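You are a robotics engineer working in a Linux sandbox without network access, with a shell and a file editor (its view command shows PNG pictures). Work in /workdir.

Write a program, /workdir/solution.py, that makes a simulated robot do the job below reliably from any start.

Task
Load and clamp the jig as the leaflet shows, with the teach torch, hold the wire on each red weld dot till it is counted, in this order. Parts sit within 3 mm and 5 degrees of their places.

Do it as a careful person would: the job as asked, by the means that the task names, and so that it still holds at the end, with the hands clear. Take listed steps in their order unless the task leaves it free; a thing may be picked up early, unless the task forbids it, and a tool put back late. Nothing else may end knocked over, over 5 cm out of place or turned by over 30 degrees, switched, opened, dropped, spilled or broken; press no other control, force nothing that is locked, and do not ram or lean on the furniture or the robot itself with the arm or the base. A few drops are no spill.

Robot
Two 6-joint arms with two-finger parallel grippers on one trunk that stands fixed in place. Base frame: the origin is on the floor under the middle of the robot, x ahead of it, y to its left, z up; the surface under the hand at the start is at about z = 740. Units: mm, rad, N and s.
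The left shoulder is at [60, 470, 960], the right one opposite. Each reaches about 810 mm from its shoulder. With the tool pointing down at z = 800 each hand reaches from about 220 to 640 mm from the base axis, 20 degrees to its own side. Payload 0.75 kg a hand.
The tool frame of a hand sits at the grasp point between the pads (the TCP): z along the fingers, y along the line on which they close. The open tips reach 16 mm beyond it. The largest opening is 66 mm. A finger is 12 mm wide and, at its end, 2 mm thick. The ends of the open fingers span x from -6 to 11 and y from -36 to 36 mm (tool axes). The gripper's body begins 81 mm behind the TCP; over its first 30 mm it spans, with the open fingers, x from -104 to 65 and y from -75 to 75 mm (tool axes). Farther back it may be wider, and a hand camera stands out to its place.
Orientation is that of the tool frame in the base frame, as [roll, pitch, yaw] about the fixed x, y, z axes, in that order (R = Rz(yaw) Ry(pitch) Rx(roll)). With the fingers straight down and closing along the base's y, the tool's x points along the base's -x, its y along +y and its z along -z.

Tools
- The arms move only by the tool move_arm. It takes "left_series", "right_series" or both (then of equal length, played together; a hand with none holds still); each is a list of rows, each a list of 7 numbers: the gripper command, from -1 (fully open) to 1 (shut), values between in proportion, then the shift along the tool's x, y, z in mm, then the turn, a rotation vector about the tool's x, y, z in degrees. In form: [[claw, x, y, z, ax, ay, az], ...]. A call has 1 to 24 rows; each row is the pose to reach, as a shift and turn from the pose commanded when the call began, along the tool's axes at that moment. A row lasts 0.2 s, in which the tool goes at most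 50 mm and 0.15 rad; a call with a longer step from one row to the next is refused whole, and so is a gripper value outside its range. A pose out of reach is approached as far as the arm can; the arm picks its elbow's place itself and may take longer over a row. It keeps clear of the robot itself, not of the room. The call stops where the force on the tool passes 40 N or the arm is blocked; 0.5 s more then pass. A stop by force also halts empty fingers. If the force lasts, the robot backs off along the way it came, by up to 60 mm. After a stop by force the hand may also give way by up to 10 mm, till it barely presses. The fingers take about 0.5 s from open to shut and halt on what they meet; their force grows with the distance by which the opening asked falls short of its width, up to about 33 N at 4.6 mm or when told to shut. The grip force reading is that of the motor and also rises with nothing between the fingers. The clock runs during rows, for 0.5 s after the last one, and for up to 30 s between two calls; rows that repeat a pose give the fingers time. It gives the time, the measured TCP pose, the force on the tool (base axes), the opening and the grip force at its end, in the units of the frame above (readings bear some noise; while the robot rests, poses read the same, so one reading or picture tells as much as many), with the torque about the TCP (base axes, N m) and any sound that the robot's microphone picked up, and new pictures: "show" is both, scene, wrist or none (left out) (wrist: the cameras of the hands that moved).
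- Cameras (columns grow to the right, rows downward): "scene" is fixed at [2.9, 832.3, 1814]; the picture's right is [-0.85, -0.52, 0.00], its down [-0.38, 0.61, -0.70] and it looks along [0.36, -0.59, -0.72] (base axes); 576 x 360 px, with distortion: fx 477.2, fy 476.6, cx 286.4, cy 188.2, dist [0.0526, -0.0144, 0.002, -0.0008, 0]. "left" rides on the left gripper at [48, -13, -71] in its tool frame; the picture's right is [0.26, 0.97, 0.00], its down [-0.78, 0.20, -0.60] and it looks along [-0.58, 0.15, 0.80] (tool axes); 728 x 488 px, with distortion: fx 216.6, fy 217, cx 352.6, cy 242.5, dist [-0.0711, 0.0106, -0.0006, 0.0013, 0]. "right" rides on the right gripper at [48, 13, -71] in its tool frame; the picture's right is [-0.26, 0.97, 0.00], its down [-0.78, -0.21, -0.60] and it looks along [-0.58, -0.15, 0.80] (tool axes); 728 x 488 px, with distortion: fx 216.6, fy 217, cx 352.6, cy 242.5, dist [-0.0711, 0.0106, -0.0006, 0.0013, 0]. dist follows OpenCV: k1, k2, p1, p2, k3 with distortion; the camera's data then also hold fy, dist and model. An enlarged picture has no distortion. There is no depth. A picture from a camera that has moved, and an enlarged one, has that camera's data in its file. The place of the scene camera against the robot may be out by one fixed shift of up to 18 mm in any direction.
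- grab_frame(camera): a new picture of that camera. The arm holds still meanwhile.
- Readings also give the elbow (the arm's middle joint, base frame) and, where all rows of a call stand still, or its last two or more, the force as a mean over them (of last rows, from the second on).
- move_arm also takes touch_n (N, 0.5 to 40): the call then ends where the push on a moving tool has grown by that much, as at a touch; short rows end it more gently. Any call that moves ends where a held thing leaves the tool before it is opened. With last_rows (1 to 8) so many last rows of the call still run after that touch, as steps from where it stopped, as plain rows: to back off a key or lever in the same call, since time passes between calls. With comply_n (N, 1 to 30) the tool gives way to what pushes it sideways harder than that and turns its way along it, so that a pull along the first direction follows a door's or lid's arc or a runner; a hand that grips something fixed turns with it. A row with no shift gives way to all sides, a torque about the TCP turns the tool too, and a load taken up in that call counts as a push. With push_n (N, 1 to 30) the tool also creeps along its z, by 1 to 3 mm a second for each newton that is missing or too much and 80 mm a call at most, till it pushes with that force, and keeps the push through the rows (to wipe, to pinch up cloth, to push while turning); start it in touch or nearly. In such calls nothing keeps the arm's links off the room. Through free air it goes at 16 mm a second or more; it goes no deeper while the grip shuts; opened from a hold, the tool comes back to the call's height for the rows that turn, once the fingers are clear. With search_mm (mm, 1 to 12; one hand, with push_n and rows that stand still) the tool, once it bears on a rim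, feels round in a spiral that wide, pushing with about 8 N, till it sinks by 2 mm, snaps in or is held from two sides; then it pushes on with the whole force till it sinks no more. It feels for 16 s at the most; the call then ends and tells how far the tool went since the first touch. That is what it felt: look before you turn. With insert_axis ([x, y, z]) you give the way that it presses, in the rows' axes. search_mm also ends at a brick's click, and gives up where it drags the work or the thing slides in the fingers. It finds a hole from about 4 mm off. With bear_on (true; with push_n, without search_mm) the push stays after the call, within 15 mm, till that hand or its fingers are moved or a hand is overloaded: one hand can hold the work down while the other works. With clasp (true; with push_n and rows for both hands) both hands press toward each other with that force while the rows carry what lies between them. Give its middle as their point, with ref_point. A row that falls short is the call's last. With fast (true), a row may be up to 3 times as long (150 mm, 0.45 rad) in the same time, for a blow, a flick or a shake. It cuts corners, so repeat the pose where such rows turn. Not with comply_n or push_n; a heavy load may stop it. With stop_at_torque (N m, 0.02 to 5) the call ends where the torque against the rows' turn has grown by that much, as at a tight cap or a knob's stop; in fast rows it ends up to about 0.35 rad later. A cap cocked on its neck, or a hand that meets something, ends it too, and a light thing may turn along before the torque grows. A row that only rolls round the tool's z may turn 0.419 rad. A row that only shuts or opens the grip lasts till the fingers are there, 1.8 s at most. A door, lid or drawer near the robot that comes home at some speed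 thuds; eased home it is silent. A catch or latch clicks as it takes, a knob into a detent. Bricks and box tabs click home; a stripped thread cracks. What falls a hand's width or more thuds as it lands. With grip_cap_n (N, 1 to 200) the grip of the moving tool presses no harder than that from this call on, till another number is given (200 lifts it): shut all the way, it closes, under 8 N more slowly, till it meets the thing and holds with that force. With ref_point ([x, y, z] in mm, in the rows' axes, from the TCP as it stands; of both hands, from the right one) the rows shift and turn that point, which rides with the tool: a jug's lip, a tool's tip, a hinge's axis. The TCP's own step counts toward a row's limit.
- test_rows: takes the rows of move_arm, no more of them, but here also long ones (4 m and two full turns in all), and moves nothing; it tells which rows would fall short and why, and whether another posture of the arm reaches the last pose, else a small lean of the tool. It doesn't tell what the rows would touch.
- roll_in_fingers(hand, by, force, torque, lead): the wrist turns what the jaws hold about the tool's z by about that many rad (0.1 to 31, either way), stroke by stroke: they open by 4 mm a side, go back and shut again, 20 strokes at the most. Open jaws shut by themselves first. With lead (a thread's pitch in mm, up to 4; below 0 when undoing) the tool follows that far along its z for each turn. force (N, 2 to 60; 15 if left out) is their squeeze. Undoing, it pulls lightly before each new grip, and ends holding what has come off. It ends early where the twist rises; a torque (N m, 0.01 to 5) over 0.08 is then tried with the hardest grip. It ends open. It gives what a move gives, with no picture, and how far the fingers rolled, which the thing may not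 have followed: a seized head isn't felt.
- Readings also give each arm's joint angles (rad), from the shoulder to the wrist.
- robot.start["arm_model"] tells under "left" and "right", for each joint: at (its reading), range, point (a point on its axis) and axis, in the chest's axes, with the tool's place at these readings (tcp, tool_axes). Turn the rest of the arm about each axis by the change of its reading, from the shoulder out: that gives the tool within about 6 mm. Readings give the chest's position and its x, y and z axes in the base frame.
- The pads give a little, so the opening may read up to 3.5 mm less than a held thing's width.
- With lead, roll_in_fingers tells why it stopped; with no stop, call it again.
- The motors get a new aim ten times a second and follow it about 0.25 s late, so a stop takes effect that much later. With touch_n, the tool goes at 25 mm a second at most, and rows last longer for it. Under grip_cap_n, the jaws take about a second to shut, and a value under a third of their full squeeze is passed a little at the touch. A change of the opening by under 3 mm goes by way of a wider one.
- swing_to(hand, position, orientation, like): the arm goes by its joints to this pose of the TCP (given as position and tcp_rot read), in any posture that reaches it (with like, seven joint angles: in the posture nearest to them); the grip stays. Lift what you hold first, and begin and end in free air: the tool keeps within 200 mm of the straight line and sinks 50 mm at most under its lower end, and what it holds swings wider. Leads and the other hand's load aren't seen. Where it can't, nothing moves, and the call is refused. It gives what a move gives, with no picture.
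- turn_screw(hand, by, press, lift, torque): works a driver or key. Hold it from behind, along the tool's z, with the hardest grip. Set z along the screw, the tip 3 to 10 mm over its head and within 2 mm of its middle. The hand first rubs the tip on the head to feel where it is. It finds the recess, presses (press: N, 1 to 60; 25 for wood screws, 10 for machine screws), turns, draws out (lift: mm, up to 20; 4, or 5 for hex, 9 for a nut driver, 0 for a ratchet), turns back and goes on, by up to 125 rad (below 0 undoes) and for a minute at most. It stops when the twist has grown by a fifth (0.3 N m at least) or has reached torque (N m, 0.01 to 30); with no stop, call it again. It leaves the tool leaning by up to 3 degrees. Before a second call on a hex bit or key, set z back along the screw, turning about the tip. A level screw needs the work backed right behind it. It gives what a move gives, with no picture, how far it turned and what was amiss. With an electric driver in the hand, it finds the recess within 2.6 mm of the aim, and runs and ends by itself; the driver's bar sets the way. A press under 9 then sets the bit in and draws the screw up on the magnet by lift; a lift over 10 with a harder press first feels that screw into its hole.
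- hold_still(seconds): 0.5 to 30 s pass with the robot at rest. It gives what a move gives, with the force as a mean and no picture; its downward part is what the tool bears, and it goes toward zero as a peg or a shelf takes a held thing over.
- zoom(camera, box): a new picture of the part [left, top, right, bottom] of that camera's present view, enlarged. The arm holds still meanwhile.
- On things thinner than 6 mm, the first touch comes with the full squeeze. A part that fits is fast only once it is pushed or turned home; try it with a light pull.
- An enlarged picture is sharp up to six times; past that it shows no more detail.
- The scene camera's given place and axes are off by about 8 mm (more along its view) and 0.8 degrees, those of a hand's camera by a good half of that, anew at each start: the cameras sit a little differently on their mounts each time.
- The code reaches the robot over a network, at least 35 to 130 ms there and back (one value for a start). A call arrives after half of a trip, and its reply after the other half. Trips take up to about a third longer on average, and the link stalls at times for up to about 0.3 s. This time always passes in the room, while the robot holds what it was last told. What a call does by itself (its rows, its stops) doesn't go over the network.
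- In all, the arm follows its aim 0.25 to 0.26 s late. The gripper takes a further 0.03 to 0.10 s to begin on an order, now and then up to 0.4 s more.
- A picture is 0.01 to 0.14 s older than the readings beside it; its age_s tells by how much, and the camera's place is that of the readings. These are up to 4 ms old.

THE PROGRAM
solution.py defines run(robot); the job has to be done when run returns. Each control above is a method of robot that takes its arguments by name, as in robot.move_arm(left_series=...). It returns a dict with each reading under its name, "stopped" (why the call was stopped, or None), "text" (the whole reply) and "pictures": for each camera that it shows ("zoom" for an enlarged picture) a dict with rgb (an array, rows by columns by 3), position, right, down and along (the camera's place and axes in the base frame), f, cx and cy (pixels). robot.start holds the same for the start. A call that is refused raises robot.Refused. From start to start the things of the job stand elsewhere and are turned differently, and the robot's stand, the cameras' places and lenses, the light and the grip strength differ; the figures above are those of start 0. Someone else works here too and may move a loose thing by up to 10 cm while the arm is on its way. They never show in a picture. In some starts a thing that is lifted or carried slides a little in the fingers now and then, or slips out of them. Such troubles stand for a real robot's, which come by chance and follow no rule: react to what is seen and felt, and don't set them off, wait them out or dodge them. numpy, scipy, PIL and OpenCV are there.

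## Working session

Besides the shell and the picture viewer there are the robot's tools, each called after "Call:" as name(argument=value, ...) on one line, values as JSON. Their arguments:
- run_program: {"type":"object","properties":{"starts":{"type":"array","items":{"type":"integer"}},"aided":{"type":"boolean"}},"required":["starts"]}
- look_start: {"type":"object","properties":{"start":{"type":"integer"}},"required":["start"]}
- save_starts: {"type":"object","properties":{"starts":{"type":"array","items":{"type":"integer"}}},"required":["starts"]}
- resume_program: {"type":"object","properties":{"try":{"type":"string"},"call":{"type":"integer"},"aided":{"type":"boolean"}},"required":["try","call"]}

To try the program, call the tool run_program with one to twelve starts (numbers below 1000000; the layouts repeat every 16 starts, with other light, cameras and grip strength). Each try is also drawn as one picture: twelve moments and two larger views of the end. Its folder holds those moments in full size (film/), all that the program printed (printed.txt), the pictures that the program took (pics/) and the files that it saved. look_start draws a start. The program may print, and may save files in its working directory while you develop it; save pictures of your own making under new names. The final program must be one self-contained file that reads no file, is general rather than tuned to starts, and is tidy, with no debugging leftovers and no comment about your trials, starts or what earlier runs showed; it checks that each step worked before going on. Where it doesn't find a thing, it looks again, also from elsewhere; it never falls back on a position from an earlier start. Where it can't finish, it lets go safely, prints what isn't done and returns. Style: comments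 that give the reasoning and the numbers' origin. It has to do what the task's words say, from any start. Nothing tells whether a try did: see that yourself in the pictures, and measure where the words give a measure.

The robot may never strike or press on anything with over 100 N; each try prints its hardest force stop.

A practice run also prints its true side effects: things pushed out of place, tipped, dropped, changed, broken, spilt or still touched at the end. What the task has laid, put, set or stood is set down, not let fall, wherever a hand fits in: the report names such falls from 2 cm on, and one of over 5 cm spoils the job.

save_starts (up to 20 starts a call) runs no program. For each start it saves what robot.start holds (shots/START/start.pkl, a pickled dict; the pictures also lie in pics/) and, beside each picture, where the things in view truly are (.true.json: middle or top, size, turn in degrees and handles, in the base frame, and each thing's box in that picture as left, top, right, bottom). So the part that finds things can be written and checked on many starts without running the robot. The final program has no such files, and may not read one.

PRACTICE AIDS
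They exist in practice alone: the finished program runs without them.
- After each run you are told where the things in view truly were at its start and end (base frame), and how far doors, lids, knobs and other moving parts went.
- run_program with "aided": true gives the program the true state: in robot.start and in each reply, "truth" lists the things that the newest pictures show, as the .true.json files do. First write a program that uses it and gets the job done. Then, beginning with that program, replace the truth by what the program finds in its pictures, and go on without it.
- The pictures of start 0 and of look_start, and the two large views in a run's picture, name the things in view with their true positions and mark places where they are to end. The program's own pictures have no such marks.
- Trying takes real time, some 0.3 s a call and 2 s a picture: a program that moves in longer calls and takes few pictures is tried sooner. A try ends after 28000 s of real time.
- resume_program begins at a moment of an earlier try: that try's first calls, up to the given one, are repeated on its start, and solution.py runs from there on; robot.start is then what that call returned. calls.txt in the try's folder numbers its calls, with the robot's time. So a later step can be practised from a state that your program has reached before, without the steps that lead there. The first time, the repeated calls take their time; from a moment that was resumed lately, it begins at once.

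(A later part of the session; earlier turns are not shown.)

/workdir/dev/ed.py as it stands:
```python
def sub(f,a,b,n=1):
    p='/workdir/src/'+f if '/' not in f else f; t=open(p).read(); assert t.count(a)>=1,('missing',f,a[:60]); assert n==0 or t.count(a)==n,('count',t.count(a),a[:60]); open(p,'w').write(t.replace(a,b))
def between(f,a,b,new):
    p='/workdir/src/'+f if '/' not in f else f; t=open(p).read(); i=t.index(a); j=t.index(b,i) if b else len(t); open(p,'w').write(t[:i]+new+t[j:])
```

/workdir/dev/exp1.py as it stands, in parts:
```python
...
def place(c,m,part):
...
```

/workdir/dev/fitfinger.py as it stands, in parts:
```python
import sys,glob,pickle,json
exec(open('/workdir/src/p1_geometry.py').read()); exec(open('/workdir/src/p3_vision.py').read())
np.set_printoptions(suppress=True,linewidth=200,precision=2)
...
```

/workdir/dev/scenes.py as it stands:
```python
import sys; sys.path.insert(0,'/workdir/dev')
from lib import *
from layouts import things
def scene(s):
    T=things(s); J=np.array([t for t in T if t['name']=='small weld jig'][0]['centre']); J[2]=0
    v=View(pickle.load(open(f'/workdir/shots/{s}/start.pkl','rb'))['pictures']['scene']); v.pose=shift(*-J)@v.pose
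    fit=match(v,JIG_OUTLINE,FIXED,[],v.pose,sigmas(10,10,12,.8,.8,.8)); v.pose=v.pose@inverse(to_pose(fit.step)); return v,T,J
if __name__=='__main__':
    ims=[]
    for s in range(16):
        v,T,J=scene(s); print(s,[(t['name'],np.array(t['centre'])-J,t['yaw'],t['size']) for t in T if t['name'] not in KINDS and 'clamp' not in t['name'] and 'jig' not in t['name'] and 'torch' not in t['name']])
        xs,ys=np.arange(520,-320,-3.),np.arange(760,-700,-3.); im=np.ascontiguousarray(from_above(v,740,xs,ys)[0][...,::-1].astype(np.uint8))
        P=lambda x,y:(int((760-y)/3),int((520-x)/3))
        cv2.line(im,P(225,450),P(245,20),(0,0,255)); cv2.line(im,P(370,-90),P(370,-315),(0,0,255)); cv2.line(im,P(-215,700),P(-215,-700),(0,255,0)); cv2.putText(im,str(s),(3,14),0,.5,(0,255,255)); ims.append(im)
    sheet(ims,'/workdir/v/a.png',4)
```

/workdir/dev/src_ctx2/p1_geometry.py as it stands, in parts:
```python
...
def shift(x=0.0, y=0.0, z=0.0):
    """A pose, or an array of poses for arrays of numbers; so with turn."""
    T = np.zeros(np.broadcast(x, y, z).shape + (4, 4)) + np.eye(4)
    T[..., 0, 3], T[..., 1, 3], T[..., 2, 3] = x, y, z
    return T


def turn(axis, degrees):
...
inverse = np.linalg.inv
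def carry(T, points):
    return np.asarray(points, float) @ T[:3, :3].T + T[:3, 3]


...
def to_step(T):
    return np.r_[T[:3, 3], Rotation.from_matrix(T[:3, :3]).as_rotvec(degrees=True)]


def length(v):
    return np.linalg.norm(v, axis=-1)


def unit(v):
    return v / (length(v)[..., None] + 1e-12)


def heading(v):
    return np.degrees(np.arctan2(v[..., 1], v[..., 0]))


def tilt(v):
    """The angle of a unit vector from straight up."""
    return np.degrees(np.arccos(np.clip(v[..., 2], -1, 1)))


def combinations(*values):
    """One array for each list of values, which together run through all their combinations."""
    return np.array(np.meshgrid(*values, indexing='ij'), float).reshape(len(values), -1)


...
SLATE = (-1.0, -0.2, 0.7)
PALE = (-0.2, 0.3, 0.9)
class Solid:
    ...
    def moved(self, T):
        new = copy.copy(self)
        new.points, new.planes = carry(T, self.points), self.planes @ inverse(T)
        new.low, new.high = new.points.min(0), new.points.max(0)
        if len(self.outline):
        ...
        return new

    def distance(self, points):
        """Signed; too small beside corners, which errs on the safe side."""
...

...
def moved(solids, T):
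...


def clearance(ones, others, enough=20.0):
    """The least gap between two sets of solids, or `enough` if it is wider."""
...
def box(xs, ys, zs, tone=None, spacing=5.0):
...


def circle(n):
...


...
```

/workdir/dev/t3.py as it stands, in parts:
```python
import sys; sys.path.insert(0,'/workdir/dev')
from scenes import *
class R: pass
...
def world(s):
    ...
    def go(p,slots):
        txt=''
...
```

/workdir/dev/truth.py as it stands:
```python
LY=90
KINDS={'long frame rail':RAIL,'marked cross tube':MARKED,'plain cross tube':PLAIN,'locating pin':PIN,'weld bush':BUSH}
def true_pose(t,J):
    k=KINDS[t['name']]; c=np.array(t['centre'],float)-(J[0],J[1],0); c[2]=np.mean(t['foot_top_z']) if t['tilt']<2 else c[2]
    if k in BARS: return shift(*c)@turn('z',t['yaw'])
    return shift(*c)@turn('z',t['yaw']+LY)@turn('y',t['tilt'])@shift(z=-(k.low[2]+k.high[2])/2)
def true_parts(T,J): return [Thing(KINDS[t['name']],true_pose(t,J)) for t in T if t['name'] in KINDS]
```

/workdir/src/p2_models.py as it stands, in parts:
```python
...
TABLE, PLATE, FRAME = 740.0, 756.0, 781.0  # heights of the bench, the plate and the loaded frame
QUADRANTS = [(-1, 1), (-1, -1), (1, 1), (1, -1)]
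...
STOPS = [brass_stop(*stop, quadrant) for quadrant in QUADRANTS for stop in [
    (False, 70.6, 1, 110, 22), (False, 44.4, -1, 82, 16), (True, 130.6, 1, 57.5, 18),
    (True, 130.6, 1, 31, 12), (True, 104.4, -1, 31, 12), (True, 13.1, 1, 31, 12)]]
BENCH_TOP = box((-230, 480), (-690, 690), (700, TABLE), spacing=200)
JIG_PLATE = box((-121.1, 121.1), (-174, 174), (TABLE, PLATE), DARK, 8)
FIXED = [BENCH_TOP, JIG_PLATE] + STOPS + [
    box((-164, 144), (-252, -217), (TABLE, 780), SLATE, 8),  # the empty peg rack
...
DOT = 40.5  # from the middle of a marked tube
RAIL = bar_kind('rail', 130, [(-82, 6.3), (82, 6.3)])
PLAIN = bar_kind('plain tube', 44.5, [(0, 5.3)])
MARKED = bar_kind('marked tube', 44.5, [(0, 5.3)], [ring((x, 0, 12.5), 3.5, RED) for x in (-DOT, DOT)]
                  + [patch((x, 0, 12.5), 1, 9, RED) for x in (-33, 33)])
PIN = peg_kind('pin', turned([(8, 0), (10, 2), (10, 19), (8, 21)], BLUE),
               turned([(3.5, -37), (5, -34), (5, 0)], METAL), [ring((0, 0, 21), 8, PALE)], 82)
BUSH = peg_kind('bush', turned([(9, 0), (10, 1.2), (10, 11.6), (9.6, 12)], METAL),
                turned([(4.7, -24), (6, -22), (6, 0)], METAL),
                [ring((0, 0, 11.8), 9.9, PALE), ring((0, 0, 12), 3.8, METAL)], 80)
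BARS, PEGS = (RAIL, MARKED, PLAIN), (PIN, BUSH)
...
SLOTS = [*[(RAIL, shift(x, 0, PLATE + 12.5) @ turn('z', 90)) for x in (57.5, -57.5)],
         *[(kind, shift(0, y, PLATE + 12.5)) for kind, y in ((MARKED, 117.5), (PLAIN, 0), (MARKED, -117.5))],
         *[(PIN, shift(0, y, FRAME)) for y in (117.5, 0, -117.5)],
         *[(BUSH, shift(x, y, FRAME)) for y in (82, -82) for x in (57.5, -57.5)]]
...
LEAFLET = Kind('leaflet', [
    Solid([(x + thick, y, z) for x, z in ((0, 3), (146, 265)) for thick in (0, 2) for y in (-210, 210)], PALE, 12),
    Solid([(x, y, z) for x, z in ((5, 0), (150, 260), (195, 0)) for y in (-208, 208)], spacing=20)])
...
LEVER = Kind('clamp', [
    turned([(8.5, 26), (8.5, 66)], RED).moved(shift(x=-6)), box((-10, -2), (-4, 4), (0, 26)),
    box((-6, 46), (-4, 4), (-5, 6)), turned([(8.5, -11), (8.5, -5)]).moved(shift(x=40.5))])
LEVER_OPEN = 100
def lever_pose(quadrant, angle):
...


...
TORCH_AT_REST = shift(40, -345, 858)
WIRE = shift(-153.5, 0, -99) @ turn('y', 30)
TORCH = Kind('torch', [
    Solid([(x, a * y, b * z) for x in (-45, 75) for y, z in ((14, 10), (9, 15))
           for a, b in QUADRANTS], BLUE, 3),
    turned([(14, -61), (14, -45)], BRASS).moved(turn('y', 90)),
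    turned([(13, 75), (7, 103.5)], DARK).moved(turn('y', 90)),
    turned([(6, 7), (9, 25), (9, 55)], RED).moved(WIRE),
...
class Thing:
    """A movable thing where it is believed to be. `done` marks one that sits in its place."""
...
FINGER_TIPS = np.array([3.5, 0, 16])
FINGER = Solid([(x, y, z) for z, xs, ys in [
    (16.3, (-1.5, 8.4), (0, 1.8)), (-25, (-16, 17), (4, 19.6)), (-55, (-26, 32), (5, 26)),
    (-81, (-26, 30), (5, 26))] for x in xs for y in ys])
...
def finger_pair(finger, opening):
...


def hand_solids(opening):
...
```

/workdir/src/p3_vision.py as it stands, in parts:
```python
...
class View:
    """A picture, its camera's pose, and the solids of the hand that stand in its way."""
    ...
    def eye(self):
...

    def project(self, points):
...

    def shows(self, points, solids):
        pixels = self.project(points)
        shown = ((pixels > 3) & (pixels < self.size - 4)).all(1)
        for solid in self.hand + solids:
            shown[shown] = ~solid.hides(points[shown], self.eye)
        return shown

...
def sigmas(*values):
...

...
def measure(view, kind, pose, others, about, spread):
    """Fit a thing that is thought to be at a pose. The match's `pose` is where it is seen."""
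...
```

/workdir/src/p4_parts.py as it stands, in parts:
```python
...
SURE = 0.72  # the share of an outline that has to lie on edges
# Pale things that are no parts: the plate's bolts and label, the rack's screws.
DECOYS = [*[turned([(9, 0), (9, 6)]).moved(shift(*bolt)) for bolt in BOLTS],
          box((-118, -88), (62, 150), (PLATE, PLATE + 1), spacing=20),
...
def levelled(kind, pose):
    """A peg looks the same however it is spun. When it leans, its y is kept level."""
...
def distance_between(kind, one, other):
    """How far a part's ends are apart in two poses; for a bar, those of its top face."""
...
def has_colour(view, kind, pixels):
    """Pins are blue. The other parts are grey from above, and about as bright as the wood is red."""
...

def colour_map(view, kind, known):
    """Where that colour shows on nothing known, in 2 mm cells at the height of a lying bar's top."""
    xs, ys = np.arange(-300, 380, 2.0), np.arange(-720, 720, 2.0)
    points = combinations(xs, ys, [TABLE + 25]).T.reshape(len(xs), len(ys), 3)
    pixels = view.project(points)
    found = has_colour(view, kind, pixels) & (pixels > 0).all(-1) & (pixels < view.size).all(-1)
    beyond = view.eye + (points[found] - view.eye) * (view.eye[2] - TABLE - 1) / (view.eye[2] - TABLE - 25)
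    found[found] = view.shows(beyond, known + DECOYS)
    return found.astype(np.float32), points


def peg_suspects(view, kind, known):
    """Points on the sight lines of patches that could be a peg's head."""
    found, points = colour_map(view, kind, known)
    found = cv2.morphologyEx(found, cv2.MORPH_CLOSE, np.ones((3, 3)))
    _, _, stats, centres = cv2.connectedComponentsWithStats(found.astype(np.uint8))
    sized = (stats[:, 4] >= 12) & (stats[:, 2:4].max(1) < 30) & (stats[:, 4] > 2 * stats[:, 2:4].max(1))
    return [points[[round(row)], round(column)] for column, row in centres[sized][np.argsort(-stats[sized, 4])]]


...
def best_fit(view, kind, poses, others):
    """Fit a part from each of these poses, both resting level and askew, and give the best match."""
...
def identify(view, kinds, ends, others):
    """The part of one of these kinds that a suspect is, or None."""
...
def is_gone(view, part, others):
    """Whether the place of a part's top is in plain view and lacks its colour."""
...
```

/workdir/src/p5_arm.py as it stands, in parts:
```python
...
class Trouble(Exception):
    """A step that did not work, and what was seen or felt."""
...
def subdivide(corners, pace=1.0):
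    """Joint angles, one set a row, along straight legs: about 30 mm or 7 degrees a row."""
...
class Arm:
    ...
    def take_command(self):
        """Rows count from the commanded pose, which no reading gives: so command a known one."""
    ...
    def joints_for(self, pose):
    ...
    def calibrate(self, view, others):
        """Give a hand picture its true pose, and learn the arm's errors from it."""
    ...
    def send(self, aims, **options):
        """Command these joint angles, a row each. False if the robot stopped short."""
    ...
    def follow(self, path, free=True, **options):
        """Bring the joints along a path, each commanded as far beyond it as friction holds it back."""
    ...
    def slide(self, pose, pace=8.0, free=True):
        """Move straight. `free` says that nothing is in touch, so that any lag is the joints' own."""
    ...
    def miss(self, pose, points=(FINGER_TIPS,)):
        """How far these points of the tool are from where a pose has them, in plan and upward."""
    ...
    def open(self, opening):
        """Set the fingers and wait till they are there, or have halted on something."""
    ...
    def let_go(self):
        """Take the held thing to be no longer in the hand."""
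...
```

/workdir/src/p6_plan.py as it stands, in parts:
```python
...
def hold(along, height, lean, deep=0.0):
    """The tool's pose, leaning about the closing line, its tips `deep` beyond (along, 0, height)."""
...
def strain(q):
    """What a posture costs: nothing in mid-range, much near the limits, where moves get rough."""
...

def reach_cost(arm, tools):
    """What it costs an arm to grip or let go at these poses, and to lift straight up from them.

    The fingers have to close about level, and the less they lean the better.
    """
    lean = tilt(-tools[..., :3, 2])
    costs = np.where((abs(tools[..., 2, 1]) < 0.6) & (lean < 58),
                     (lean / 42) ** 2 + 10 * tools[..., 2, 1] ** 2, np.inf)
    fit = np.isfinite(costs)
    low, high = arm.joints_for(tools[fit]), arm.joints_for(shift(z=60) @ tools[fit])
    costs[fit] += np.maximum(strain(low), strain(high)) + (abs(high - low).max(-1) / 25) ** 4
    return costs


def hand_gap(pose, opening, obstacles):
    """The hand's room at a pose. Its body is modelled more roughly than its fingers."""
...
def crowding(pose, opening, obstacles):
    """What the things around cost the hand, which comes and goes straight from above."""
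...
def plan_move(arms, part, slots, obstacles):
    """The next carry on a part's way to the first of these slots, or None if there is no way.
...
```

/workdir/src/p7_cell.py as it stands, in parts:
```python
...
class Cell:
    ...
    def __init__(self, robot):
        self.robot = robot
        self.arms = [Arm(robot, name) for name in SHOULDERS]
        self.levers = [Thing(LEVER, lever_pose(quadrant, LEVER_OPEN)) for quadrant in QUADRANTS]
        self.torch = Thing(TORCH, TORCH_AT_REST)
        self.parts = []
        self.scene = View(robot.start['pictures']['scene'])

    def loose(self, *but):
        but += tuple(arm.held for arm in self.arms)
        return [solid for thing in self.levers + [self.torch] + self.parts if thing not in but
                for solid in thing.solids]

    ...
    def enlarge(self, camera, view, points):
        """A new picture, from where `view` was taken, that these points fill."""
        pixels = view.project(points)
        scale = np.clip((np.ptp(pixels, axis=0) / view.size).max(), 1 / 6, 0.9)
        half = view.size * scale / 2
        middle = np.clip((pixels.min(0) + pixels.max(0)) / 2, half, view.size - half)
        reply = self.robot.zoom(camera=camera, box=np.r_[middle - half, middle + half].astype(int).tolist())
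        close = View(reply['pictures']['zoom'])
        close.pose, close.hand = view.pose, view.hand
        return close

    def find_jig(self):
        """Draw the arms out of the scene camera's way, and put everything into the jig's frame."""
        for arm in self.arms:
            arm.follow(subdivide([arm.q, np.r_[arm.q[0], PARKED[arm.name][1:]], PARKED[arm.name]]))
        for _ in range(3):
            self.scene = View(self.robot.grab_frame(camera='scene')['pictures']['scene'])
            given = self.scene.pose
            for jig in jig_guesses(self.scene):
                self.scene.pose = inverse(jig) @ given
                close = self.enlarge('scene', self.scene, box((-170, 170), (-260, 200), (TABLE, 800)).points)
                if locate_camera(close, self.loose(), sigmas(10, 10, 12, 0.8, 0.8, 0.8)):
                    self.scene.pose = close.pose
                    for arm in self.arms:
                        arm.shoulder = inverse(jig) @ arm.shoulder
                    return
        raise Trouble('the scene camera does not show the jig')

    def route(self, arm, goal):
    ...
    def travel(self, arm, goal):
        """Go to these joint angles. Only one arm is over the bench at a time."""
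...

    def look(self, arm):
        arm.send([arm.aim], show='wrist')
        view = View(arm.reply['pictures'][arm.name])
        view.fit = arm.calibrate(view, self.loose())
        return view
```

```bash
cd /workdir && python3 - <<'E'
import sys; sys.path.insert(0,'/workdir/dev')
from ed import *
f='p7_cell.py'
sub(f,"""        self.parts = []
""","""        self.leaflet = Thing(LEAFLET, shift(245, 205, TABLE))  # give or take 60 mm, till it is seen
        self.parts = []
""")
sub(f,"self.levers + [self.torch] + self.parts if","[*self.levers, self.torch, self.leaflet, *self.parts] if")
sub(f,'''that these points fill."""
        pixels = view.project(points)
        scale = np.clip((np.ptp(pixels, axis=0) / view.size).max(), 1 / 6, 0.9)
''','''that these points fill, or with 0.25 mm a pixel."""
        pixels = view.project(points)
        finest = 0.25 * view.focal[0] / carry(inverse(view.pose), points)[:, 2].mean()
        scale = np.clip(max(finest, *np.ptp(pixels, axis=0) / view.size), 1 / 6, 0.9)
''')
sub(f,"""        for arm in self.arms:
            arm.follow(subdivide([arm.q, np.r_""","""        for arm in self.arms:
            arm.take_command()
            arm.follow(subdivide([arm.q, np.r_""")
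sub(f,"""                        arm.shoulder = inverse(jig) @ arm.shoulder
""","""                        arm.shoulder = inverse(jig) @ arm.shoulder
                    self.leaflet.put(measure(self.scene, LEAFLET, self.leaflet.pose, [], self.leaflet.pose,
                                             sigmas(20, 30, 2, 0.3, 0.5, 4)).pose)
""")
between(f,"    def look(self",None,'''    def look(self, arm):
        arm.send([arm.aim], show='wrist')
        view = View(arm.reply['pictures'][arm.name])
        arm.calibrate(view, self.loose())
        return view

    def look_at(self, arm, spot, distance=300, side=(0, 0)):
        """Look at a spot from above, or from as far to one side (mm per mm of height) as the arm can."""
        azimuth, lean, roll = combinations(range(0, 360, 20), range(0, 61, 12), range(0, 360, 30))
        sights = shift(*spot) @ turn('z', azimuth) @ turn('y', 180 + lean) @ turn('z', roll) @ shift(z=-distance)
        # The middle of the camera's free view, over the fingertips, is 20 degrees off the tool's z.
        tools = sights @ turn('y', 20) @ shift(*-arm.mount[:3, 3])
        joints = arm.joints_for(tools)
        costs = strain(joints) + 6 * length(sights[:, :3, 2] + unit(np.r_[side, 1])) + length(joints - arm.q) / 200
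        arm.opening = arm.opening if arm.held else 66
        for i in np.argsort(costs)[:np.isfinite(costs).sum()]:
            if hand_gap(tools[i], 66, self.obstacles()) > 15:
                self.travel(arm, joints[i])
                break
        return self.look(arm)

    def nearest_arm(self, place):
        return min(self.arms, key=lambda arm: length(arm.shoulder[:2, 3] - place[:2]))

    def close_up(self, arm, view, kind, pose):
        return self.enlarge(arm.name, view, carry(pose, kind.corners + 15 * np.sign(kind.corners)))

    def missing(self, kind):
        return sum(slot[0] is kind for slot in SLOTS) > sum(part.kind is kind for part in self.parts)

    def spot_parts(self, arm, view):
        """Add the missing parts that a picture suggests and an enlarged one bears out."""
        closes = []
        for group in ([RAIL], [PLAIN, MARKED], [PIN], [BUSH]):
            find = bar_suspects if group[0] in BARS else peg_suspects
            for ends in find(view, group[0], self.loose()) if any(map(self.missing, group)) else []:
                kinds = list(filter(self.missing, group))
                if not kinds or not unexplained(view, ends.mean(0)[None], [s for p in self.parts for s in p.solids]):
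                    continue
                around = np.concatenate([circle(8) * 40 + end for end in ends])
                closes = [close for close in closes if close.frames(around).all()] + closes
                if not (closes and closes[0].frames(around).all()):
                    closes.insert(0, self.enlarge(arm.name, view, around))
                part = identify(closes[0], kinds, ends, self.obstacles())
                self.parts += [part] if part else []

    def survey(self, near=None):
        """Look over the bench, first near a given place, till all the parts are known."""
        spots = [(0, 0), (0, 330), (0, -330), (160, -160), (-150, -150), (0, -480), (150, 200), (-150, 200), (0, 520)]
        if near is not None:
            spots = sorted([near[:2], *spots], key=lambda spot: length(near[:2] - spot))
        sides = [(0, 0), (-0.6, 0.3), (0.2, -0.6), (0.2, 0.6)]
        for (i, spot), (j, side) in sorted(itertools.product(enumerate(spots), enumerate(sides)),
                                           key=lambda way: way[0][0] + way[1][0] * (6 if near is None else 1.5)):
            if not any(map(self.missing, BARS + PEGS)):
                return
            arm = self.nearest_arm(spot)
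            self.spot_parts(arm, self.look_at(arm, (*spot, PLATE), 300 if j == 0 else 230, side))
        lost = [kind.name for kind in BARS + PEGS if self.missing(kind)]
        if lost:
            raise Trouble('no picture shows a %s' % ' or a '.join(lost))
''')
f='p3_vision.py'
sub(f,"""    def shows(self, points, solids):
        pixels = self.project(points)
        shown = ((pixels > 3) & (pixels < self.size - 4)).all(1)
""","""    def frames(self, points):
        pixels = self.project(points)
        return ((pixels > 3) & (pixels < self.size - 4)).all(-1)

    def shows(self, points, solids):
        shown = self.frames(points)
""")
f='p4_parts.py'
between(f,"def colour_map","def peg_suspects",'''def unexplained(view, points, known):
    """Which of the sight lines through these points come down to the bench past all that is known."""
    rays = points - view.eye
    return view.shows(view.eye + rays * (TABLE + 1 - view.eye[2]) / rays[:, 2:], known + DECOYS)


def colour_map(view, kind, known):
    """Where that colour shows on nothing known, in 2 mm cells at the height of a lying bar's top."""
    xs, ys = np.arange(-300, 380, 2.0), np.arange(-720, 720, 2.0)
    points = combinations(xs, ys, [TABLE + 25]).T.reshape(len(xs), len(ys), 3)
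    found = has_colour(view, kind, view.project(points))
    found[found] = unexplained(view, points[found], known)
    return found.astype(np.float32), points


''')
sub(f,"""# Pale things that are no parts: the plate's bolts and label, the rack's screws.
DECOYS = [*[""","""# Pale things that are no parts; the last are the plate's bolts and label, and the rack's screws.
DECOYS = [TEACH_UNIT, *CLAMP_BASES, *[""")
f='p2_models.py'
between(f,"FIXED = [BENCH_TOP","BOLTS =",'''CLAMP_BASES = [solid for x, y in QUADRANTS for solid in (
    box((x * 85, x * 111.2), (y * 24.6, y * 59.4), (PLATE, 761.5), PALE),
    box((x * 88, x * 108), (y * 31, y * 53), (761.5, 800)))]
TEACH_UNIT = box((368, 455), (-316, -89), (TABLE, 900), spacing=15)
FIXED = [BENCH_TOP, JIG_PLATE, *STOPS, *CLAMP_BASES, TEACH_UNIT,
         box((-164, 144), (-252, -217), (TABLE, 780), SLATE, 8),  # the empty peg rack
         box((-15, 115), (-375, -315), (TABLE, 745)),  # the torch's rest, and its two forks
         *[box((x - 4, x + 4), (-373, -317), (745, 862)) for x in (5, 100)]]
''')
E
cat > src/p8_load.py <<'E'


# ------------------------------------------------------------------ loading the jig

# How far over its seat a part's lowest point is level with what it has to get into.
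ENTRY = {RAIL: 14, MARKED: 25, PLAIN: 25, PIN: 37, BUSH: 24}


def examine(cell, arm, part):
    """Look at a part closely. Gives its pose, or forgets it if it is not about where it was."""
    view = cell.look(arm)
    close = cell.close_up(arm, view, part.kind, part.pose)
    fit = best_fit(close, part.kind, [part.pose], cell.obstacles(part))
    cell.parts = [other for other in cell.parts
                  if (fit.share > SURE if other is part else other.done or not is_gone(view, other, cell.obstacles(other)))]
    cell.spot_parts(arm, view)
    if part not in cell.parts:
        raise Trouble('the %s is not where it was' % part.kind.name)
    part.put(levelled(part.kind, fit.pose))
    return fit.pose


def check_grip(cell, arm):
    """Look at the held thing. It can slide along the pads and swing between them, but little else."""
    kind, view = arm.held.kind, cell.look(arm)
    close, pads = cell.close_up(arm, view, kind, arm.load_pose), arm.pose @ shift(*FINGER_TIPS)
    fits = []
    for swing in sorted(range(-90, 91, 6), key=abs):
        pose = pads @ turn('y', swing) @ inverse(pads) @ arm.load_pose
        fits.append(measure(close, kind, pose, cell.obstacles(), pads, sigmas(2.5, 0.5, 3, 2, 2.5, 1)))
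        if fits[-1].share > SURE:
            break
    fit = max(fits, key=lambda fit: fit.evidence)
    if fit.share > 0.55:
        arm.grip = inverse(fit.pose) @ arm.pose
    arm.held.put(arm.load_pose)


def roomy_opening(pose, width, obstacles):
    """The opening that leaves the fingers as much room inside as outside, up to 9 mm a side."""
    return max(width + np.arange(5, 19), key=lambda opening: min(
        (opening - width) / 2, clearance(moved(finger_pair(FINGER, opening), pose), obstacles) + 1))


def grasp(arm, pose, width, obstacles, over=25):
    """Come down round a thing from `over` mm above, and shut the fingers on it."""
    arm.open(roomy_opening(pose, width, obstacles))
    arm.reach(shift(z=over) @ pose, 1.5)
    arm.reach(pose, 1.0)
    arm.open(0)
    # The pads give by up to 3.5 mm, and a thing held askew is wider.
    if not width - 4 < arm.gap < width * 1.35:
        raise Trouble('the fingers shut to %.0f mm instead of %.0f' % (arm.gap, width))


def rise(arm, height):
    """Straight up; the shoulder's friction swallows some of a first try."""
    top = shift(z=height) @ arm.pose
    for _ in range(3):
        arm.slide(top)
        if arm.miss(top)[1] > -5:
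            return


def way_out(part, tool, width, obstacles):
    """The shortest drag after which a part can go straight up: it may lie under a clamp's handle."""
    around = [solid for solid in obstacles if solid is not BENCH_TOP]
    lying = clearance(moved(part.solids, shift(z=3)), around, 2)
    for reach, way in itertools.product((0, 8, 16, 24, 32, 45, 60, 90), circle(8)):
        drag = shift(*way * reach)
        if (all(clearance(moved(part.solids, shift(*way * reach * k / 4 + (0, 0, 3))), around) >= lying - 0.5 for k in range(1, 5))
                and all(clearance(moved(part.solids, shift(z=z) @ drag), around) > (3 if reach else -1) for z in (12, 30, 50))
                and (not reach or hand_gap(drag @ tool, width, around) > 2)):
            return drag
    return shift()


def pick(cell, move):
    """Take a part up. False if it is seen so far from where it was that the plan has to be redone."""
    arm, part, planned = move.arm, move.part, move.part.pose
    arm.opening = 66
    cell.travel(arm, arm.joints_for(hover_over(move.source @ move.grip, cell.obstacles())))
    seen = examine(cell, arm, part)
    if distance_between(part.kind, seen, planned) > 7:
        return False
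    tool = seen @ inverse(planned) @ move.source @ move.grip
    grasp(arm, tool, move.width, cell.obstacles(part))
    grip = move.grip @ inverse(tool) @ arm.pose
    arm.held, arm.grip = part, grip @ shift(y=inverse(grip)[1, 3])  # the fingers centre it
    drag = way_out(part, tool, move.width, cell.obstacles())
    if drag[:2, 3].any():
        arm.reach(shift(z=1) @ drag @ tool, 3)
    rise(arm, 45)
    return True


def hover_over(tool, obstacles):
    """A pose over a grasp from which to look, at which the wide open hand is free."""
    return next(shift(z=z) @ tool for z in range(45, 300, 10) if hand_gap(shift(z=z) @ tool, 66, obstacles) > 8)


def enter(arm, move, side):
    """Bring a part's lowest points a centimetre into its slot."""
    kind = move.part.kind
    ends = [kind.low * (x, 0, 1) for x in ((-1, 1) if kind in BARS else [0])]
    ends, level = carry(inverse(arm.grip), ends), shift(z=ENTRY[kind] - 3 * (kind in PEGS)) @ move.target
    if kind in (MARKED, PLAIN):
        # A tube has 1 mm of play between the rails, less than the arm can aim. So one end goes in
        # first, well short of its rail, and is pushed against it; then the other end fits.
        edge = shift(side * kind.high[0], move.target[1, 3], FRAME)
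        above, *steps = [edge @ shift(side * x, 0, z) @ turn('y', side * pitch) @ inverse(edge) @ level
                         for x, z, pitch in ((-4, 4, 7), (-4, -6, 7), (3, -6, 7), (3, -11, 0))]
    else:
        above, *steps = shift(z=[4, -10]) @ level
    arm.reach(above @ arm.grip, 0.8, ends)
    for step in steps:
        arm.slide(step @ arm.grip, 2.5, free=False)


def put(cell, move, side):
    """Set the held part down and let go. False, with it still in hand, if it does not get there."""
    arm, part, kind = move.arm, move.part, move.part.kind
    entry = ENTRY[kind] * move.in_jig
    cell.travel(arm, arm.joints_for(shift(z=entry + 30) @ move.target @ arm.grip))
    for _ in range(3):
        arm.slide(shift(z=entry + 15) @ move.target @ arm.grip)
        believed = arm.load_pose
        check_grip(cell, arm)
        tool = move.target @ arm.grip
        if np.isinf(reach_cost(arm, tool[None])) or hand_gap(shift(z=3) @ tool, move.width + 3, cell.obstacles()) < -1:
            return False
        if distance_between(kind, believed, arm.load_pose) < 5:
            break
    if move.in_jig:
        enter(arm, move, side)
        check_grip(cell, arm)
        height = part.place[2] - move.target[2, 3]
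        if height > entry - 5 - 3 * (kind in PEGS) or distance_between(kind, part.pose, shift(z=height) @ move.target) > 4:
            rise(arm, entry + 15 - height)
            return False
    else:
        arm.reach(shift(z=5) @ tool, 1.5)
    tool = move.target @ arm.grip
    arm.slide(shift(z=-2.5) @ tool, 4, free=False)
    arm.let_go()
    arm.open(roomy_opening(tool, move.width, cell.obstacles(part)))
    part.put(shift(z=-3 * (move.in_jig and kind in PEGS)) @ move.target)
    rise(arm, 45)
    return True


def advance(cell, part, slots):
    """Make the next carry of a part toward the first of these slots, or to a free spot if none."""
    move = plan_move(cell.arms, part, slots, cell.obstacles(part))
    if not move:
        raise Trouble('no hand can get at the %s' % part.kind.name)
    if not (move.arm.held or pick(cell, move)):
        return
    for tries, side in enumerate((1, -1, 1, -1, 1)):
        if put(cell, move, side):
            if move.in_jig:
                examine(cell, move.arm, part)
            return
        # After three tries a new grip is the better hope, so the part goes back on the bench.
        move = plan_move(cell.arms, part, slots if tries < 2 else [], cell.obstacles())
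        if not move:
            break
    raise Trouble('the %s cannot be set down' % part.kind.name)


def in_the_way(part):
    """Whether a part is where the frame is to lie, or the fingers that lay it."""
    return clearance(part.solids, [box((-70, 70), (-130, 130), (PLATE, 850), spacing=10)]) < 14


def recover(cell):
    """After a trouble: set down what is still held, open the hand and lift it clear."""
    for arm in cell.arms:
        if arm.held:
            lowered = next(shift(z=-z) for z in range(0, 400, 2) if clearance(
                moved(arm.held.kind.solids, shift(z=-z) @ arm.load_pose)
                + moved(hand_solids(arm.gap), shift(z=-z) @ arm.pose), cell.obstacles()) < 1)
            arm.slide(lowered @ arm.pose, 4, free=False)
            arm.let_go()
        if hand_gap(arm.pose, arm.gap, cell.obstacles()) < 10:
            arm.open(max(arm.opening, arm.gap + 8 * (arm.opening == 0)))
            rise(arm, 50)


def fill(cell, kind, slot, spare):
    """Get a part of this kind into a slot. Each round does one carry, as the pictures call for."""
    near, trouble = None, 'it does not come to sit right'
    for _ in range(20):
        cell.survey(near)
        loose = sorted((part for part in cell.parts if not part.done), key=lambda part: length(part.place - slot[:3, 3]))
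        part = next(part for part in loose if part.kind is kind)
        if distance_between(kind, part.pose, slot) < 2.8:  # the task allows 3 mm
            part.done = True
            part.put(slot)
            return
        blockers = [other for other in loose if other.kind is not kind and in_the_way(other)]
        part, slots = (blockers[0], []) if blockers else (part, [slot, *spare])
        try:
            advance(cell, part, slots)
        except Trouble as error:
            trouble, near = error, part.place
            print('Trying again: %s.' % error)
            recover(cell)
            cell.parts = [other for other in cell.parts if other is not part]
    raise Trouble('a %s is not loaded: %s' % (kind.name, trouble))


def load_jig(cell):
    for k, (kind, slot) in enumerate(SLOTS):
        # The near rail's slot is a good place for the far rail to change hands.
        fill(cell, kind, slot, [pose for other, pose in SLOTS[k + 1:] if other is kind is RAIL])
E
cat > src/p9_clamps.py <<'E'


# ------------------------------------------------------------------ shutting the clamps

def read_lever(cell, arm, view, k):
    """The angle by which a clamp is seen to be open."""
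    lever, quadrant = cell.levers[k], QUADRANTS[k]
    close = cell.enlarge(arm.name, view, carry(lever_pose(quadrant, 0), box((-75, 55), (-20, 20), (-30, 75)).points))
    poses = lever_pose(quadrant, np.arange(0, LEVER_OPEN + 1, 10))
    fit = max((measure(close, LEVER, pose, cell.obstacles(lever), pose, sigmas(1, 1, 1, 0.3, 3, 0.3)) for pose in poses),
              key=lambda fit: fit.evidence)
    if fit.share < 0.6:
        raise Trouble("a clamp's handle is not seen")
    angle = -to_step(inverse(poses[0]) @ fit.pose)[4]
    lever.put(lever_pose(quadrant, angle))
    return angle


def plan_stroke(arms, quadrant, place, start, end, obstacles):
    """The cost, arm and tool poses to turn a lever that is held at a place (x, z) of its frame.

    Handle and pad are round, so the fingers may close on them from any side, and the lever can
    swing between the pads: the hand's lean against the lever changes evenly along the stroke.
    """
    angles = np.linspace(start, end, 2 + int((start - end) / 12))
    spins, leans = np.arange(0, 360, 15), np.arange(-160, 161, 5)
    holds = shift(place[0], 0, place[1]) @ turn('z', spins)[:, None] @ hold(0, 0, leans, 4)
    tools = lever_pose(quadrant, angles) @ holds[:, :, None]
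    costs = np.array([reach_cost(arm, tools) for arm in arms]) + np.sin(np.radians(spins))[:, None, None] ** 2
    first, last = combinations(*[range(len(leans))] * 2)
    ways, steps, known = np.linspace(first, last, len(angles)).T.round().astype(int), np.arange(len(angles)), set()
    while True:
        totals = costs[:, :, ways, steps].mean(-1) + abs(first - last) / 30
        a, s, w = np.unravel_index(totals.argmin(), totals.shape)
        if np.isinf(totals[a, s, w]):
            return None
        new = {(s, lean, step) for lean, step in zip(ways[w], steps)} - known
        if not new:
            fine = np.linspace((start, leans[ways[w, 0]]), (end, leans[ways[w, -1]]), 2 + int((start - end) / 4))
            return totals[a, s, w], arms[a], (lever_pose(quadrant, fine[:, 0]) @ shift(place[0], 0, place[1])
                                              @ turn('z', spins[s]) @ hold(0, 0, fine[:, 1], 4))
        for _, lean, step in new:
            # The lever's other end is in the way too; only at the ends of the stroke do the fingers open.
            far_end = [solid for solid in LEVER.solids if solid.distance(np.array([place[0], 0, place[1]])) > 25]
            around = obstacles + moved(far_end, lever_pose(quadrant, angles[step]))
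            costs[:, s, lean, step] += crowding(tools[s, lean, step], 25 if step in (0, steps[-1]) else 17, around)
        known |= new


HANDLE, PAD = [(-6, 54), (-6, 42)], (40.5, -5)


def shut_clamp(cell, k):
    lever, quadrant = cell.levers[k], QUADRANTS[k]
    arm = cell.nearest_arm(lever.place)
    for side in ((0, 0), (0, 0.5), (0, -0.5), (-0.5, 0)) * 2:
        try:
            angle = read_lever(cell, arm, cell.look_at(arm, lever.place, 240, side), k)
            if angle < 3:
                return
            obstacles = cell.obstacles(lever)
            strokes = [plan_stroke(cell.arms, quadrant, place, angle, -3, obstacles) for place in HANDLE]
            if not any(strokes):  # an open handle may be out of reach; the lever's other end brings it up
                strokes = [plan_stroke(cell.arms, quadrant, PAD, angle, 25, obstacles)] if angle > 35 else []
            if not any(strokes):
                raise Trouble('no hand can get at a clamp')
            _, arm, tools = min(filter(None, strokes), key=lambda stroke: stroke[0])
            cell.travel(arm, arm.joints_for(hover_over(tools[0], cell.obstacles())))
            cell.look(arm)
            grasp(arm, tools[0], 17, obstacles)
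            arm.follow(subdivide([arm.q, *arm.joints_for(tools)], 0.5), free=False)
            arm.open(roomy_opening(arm.pose, 17, obstacles))
            rise(arm, 70)
        except Trouble as error:
            print('Trying again: %s.' % error)
            recover(cell)
    raise Trouble('a clamp does not shut')


def shut_clamps(cell):
    """The farthest first, since a shut clamp's handle stands in the way."""
    places = [lever.place for lever in cell.levers]
    for k in np.argsort([-length(cell.nearest_arm(place).shoulder[:3, 3] - place) for place in places]):
        shut_clamp(cell, k)
E
cat > /tmp/a.py <<'E'
import sys; sys.path.insert(0,'/workdir/dev')
from t3 import *
for s in map(int,sys.argv[1:]):
    arms,parts,oth=world(s); parts=[Thing(k,p) for k,p in SLOTS]; t0=time.time(); out=[]
    near=lambda p:min(length(a.shoulder[:3,3]-p) for a in arms)
    def D(st): return 'FAIL' if not st else '%s(%.0f) %.0f>%.0f'%(st[1].name[0],st[0],tilt(-st[2][0,:3,2]),tilt(-st[2][-1,:3,2]))
    for k in np.argsort([-near(l.place) for l in oth[:4]]):
        obs=FIXED+sum([t.solids for t in parts+oth if t is not oth[k]],[]); q=QUADRANTS[k]
        st=[plan_stroke(arms,q,p,100,-3,obs) for p in HANDLE]; txt='/'.join(map(D,st))
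        if not any(st): txt+=' pad '+D(plan_stroke(arms,q,PAD,100,25,obs))+' '+D(plan_stroke(arms,q,HANDLE[0],25,-3,obs))
        out.append(str(q)+txt); oth[k].put(lever_pose(q,0))
    print(s,' | '.join(out),round(time.time()-t0),flush=True)
E
export OMP_NUM_THREADS=1 OPENBLAS_NUM_THREADS=1; (timeout 500 python3 /tmp/a.py 0 1 4 5 > /tmp/o1 2>&1 & timeout 500 python3 /tmp/a.py 6 7 10 11 15 > /tmp/o2 2>&1; wait); cat /tmp/o1 /tmp/o2
```

```text
0 (1, 1)FAIL/FAIL pad l(3) 47>36 l(2) 56>53 | (1, -1)FAIL/r(4) 35>48 | (-1, 1)l(1) 15>12/l(1) 20>7 | (-1, -1)r(1) 25>13/r(1) 20>18 1
1 (1, 1)r(4) 45>43/r(4) 35>43 | (1, -1)FAIL/r(2) 35>23 | (-1, 1)r(1) 20>18/r(1) 20>18 | (-1, -1)r(1) 15>23/r(1) 15>23 1
4 (1, 1)r(3) 40>43/r(3) 35>43 | (1, -1)r(3) 18>38/r(2) 20>28 | (-1, 1)r(1) 20>18/r(1) 30>23 | (-1, -1)r(1) 15>23/r(1) 20>28 1
5 (1, 1)r(3) 40>43/r(3) 35>43 | (1, -1)r(2) 15>33/r(1) 15>23 | (-1, 1)r(1) 20>18/r(1) 30>23 | (-1, -1)r(1) 25>28/r(1) 25>28 1
6 (1, 1)FAIL/FAIL pad r(3) 47>36 r(3) 51>48 | (1, -1)FAIL/FAIL pad r(1) 40>30 r(1) 36>38 | (-1, 1)r(1) 15>7/r(1) 20>7 | (-1, -1)r(1) 25>13/r(1) 25>13 1
7 (1, -1)FAIL/FAIL pad l(2) 42>31 l(2) 46>48 | (1, 1)FAIL/l(3) 35>43 | (-1, -1)l(1) 15>2/l(1) 20>2 | (-1, 1)l(1) 20>18/l(1) 25>23 1
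10 (1, -1)l(2) 35>38/l(2) 30>38 | (1, 1)l(2) 15>28/l(1) 10>23 | (-1, -1)l(1) 30>23/l(1) 30>23 | (-1, 1)l(1) 25>28/l(1) 25>28 1
11 (1, 1)r(1) 20>28/r(1) 20>23 | (1, -1)r(1) 10>23/r(1) 10>18 | (-1, 1)r(1) 15>23/r(1) 15>23 | (-1, -1)r(1) 5>23/r(1) 5>23 1
15 (1, 1)r(1) 15>23/r(1) 15>23 | (1, -1)r(1) 5>13/r(1) 0>13 | (-1, 1)r(1) 25>28/r(1) 25>28 | (-1, -1)r(1) 5>23/r(1) 5>23 1
```

```bash
cd /workdir && cat > src/pa_torch.py <<'E'


# ------------------------------------------------------------------ teaching the dots

DOTS = np.array([(x * DOT, y * 117.5, FRAME) for x, y in QUADRANTS])


def plan_torch(arm, obstacles):
    """The grip on the torch, and its pose at each dot, with the nozzle as near plumb as reach allows."""
    along, lean, flip = combinations((-10, 0, 10), range(-42, 43, 7), (0, 180))
    grips = hold(along, -4, lean) @ shift(*FINGER_TIPS) @ turn('z', flip) @ shift(*-FINGER_TIPS)
    yaw, slant = combinations(range(-170, 11, 10), range(0, 41, 5))
    poses = shift(*DOTS.T)[:, None] @ turn('z', yaw) @ turn('y', slant) @ inverse(WIRE)
    awkward = np.array([[0 if clearance(moved(TORCH.solids, shift(z=8) @ pose), obstacles) > 9 else np.inf
                         for pose in row] for row in poses]) + (yaw / 120) ** 2 + (slant / 20) ** 4
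    plans = []
    for grip, offset in zip(grips, along):
        tool = TORCH_AT_REST @ grip
        # The wrist must not take the long way round, which would wind the cable about the hand.
        rolls = (arm.joints_for(poses @ grip) - arm.joints_for(tool))[..., [3, 5]].sum(-1)
        costs = reach_cost(arm, poses @ grip) + awkward + np.where(abs(rolls + yaw) < 120, 0, np.inf)
        cost = reach_cost(arm, tool[None])[0] + crowding(tool, 38, obstacles) + (offset / 10) ** 2
        plans.append((cost + costs.min(1).sum() / 2, grip, poses[range(len(DOTS)), costs.argmin(1)]))
    cost, grip, poses = min(plans, key=lambda plan: plan[0])
    if np.isinf(cost):
        raise Trouble('the torch cannot be brought to all dots')
    return grip, poses
E
cat > /tmp/a.py <<'E'
import sys; sys.path.insert(0,'/workdir/dev')
from t3 import *
for s in map(int,sys.argv[1:]):
    arms,parts,oth=world(s); parts=[Thing(k,p) for k,p in SLOTS]; t0=time.time(); a=arms[1]
    for k in range(4): oth[k].put(lever_pose(QUADRANTS[k],0))
    obs=FIXED+sum([t.solids for t in parts+oth if t is not oth[4]],[])
    g,P=plan_torch(a,obs)
    print(s,'toolz',g[:3,2],'x',g[0,0].round(1),[(round(heading(p[:3,0])),round(tilt((p@WIRE)[:3,2])),round(float(reach_cost(a,(p@g)[None])[0]),1),round(hand_gap(p@g,28,obs))) for p in P],a.joints_for(TORCH_AT_REST@g).round(),round(time.time()-t0),flush=True)
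E
export OMP_NUM_THREADS=1 OPENBLAS_NUM_THREADS=1; timeout 500 python3 /tmp/a.py 0 1 4 5 6 7 10 11 15
```

```text
0 toolz [-0.24  0.   -0.97] x -1.0 [(-100, 20, 0.3, 17), (-50, 5, 0.1, 17), (-110, 25, 1.4, 17), (-90, 10, 0.1, 17)] [ 9. 42. 64.  2. 88.  9.] 1
1 toolz [-0.12  0.   -0.99] x -1.0 [(-100, 15, 0.2, 17), (0, 5, 0.2, 17), (-120, 20, 1.1, 17), (-100, 10, 0.2, 17)] [-7. 44. 59. -1. 84. -7.] 1
4 toolz [-0.24  0.   -0.97] x -1.0 [(-90, 15, 0.0, 17), (0, 5, 0.1, 17), (-110, 20, 0.0, 17), (-70, 10, 0.1, 17)] [-2. 38. 71. -0. 85. -2.] 1
5 toolz [-0.36  0.   -0.93] x -0.9 [(-90, 10, 0.0, 17), (0, 5, 0.0, 17), (-110, 15, 0.1, 17), (-50, 0, 0.1, 17)] [ 4. 34. 80.  1. 87.  4.] 1
6 toolz [-0.24  0.   -0.97] x -1.0 [(-110, 20, 0.4, 17), (-60, 5, 0.1, 17), (-120, 25, 3.5, 17), (-100, 15, 0.1, 17)] [ 4. 48. 53.  1. 93.  4.] 1Traceback (most recent call last):
  File "/tmp/a.py", line 7, in <module>
    g,P=plan_torch(a,obs)
        ~~~~~~~~~~^^^^^^^
  File "/workdir/src/pa_torch.py", line 26, in plan_torch
    raise Trouble('the torch cannot be brought to all dots')
lib.Trouble: the torch cannot be brought to all dots
```

```bash
cd /workdir && python3 - <<'E'
import sys; sys.path.insert(0,'/workdir/dev')
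from ed import *
sub('p6_plan.py',"def reach_cost(arm, tools):","def reach_cost(arm, tools, lift=60):")
sub('p6_plan.py',"shift(z=60) @ tools[fit]","shift(z=lift) @ tools[fit]")
f='pa_torch.py'
sub(f,"reach_cost(arm, poses @ grip)","reach_cost(arm, poses @ grip, 15)")
sub(f,"reach_cost(arm, tool[None])","reach_cost(arm, tool[None], 35)")
sub(f,"(-10, 0, 10)","(-10, 0, 10, 20)")
sub(f,"range(-170, 11, 10), range(0, 41, 5)","range(-170, 11, 6), range(0, 41, 4)")
E
export OMP_NUM_THREADS=1 OPENBLAS_NUM_THREADS=1; sed -i 's/(p@g)\[None\])/(p@g)[None],15)/' /tmp/a.py; timeout 500 python3 /tmp/a.py 0 6 7 10
```

```text
0 toolz [-0.36  0.   -0.93] x -0.9 [(-98, 16, 0.1, 17), (-26, 0, 0.1, 17), (-110, 24, 0.1, 17), (-80, 8, 0.0, 17)] [ 9. 46. 58.  3. 97.  9.] 2
6 toolz [-0.12  0.   -0.99] x -1.0 [(-110, 20, 0.4, 17), (-20, 4, 0.2, 17), (-122, 28, 1.4, 17), (-104, 12, 0.1, 17)] [ 4. 43. 60.  0. 84.  4.] 2
7 toolz [-0.36  0.   -0.93] x 0.9 [(-116, 24, 0.6, 17), (-68, 8, 0.1, 17), (-122, 28, 3.4, 17), (-98, 12, 0.0, 17)] [  19.   53.   43.    7.  103. -161.] 2
10 toolz [-0.47  0.   -0.88] x 0.9 [(-116, 24, 0.9, 17), (-62, 8, 0.1, 17), (-122, 28, 3.0, 17), (-86, 12, 0.1, 17)] [  25.   49.   53.   12.  103. -155.] 2
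```

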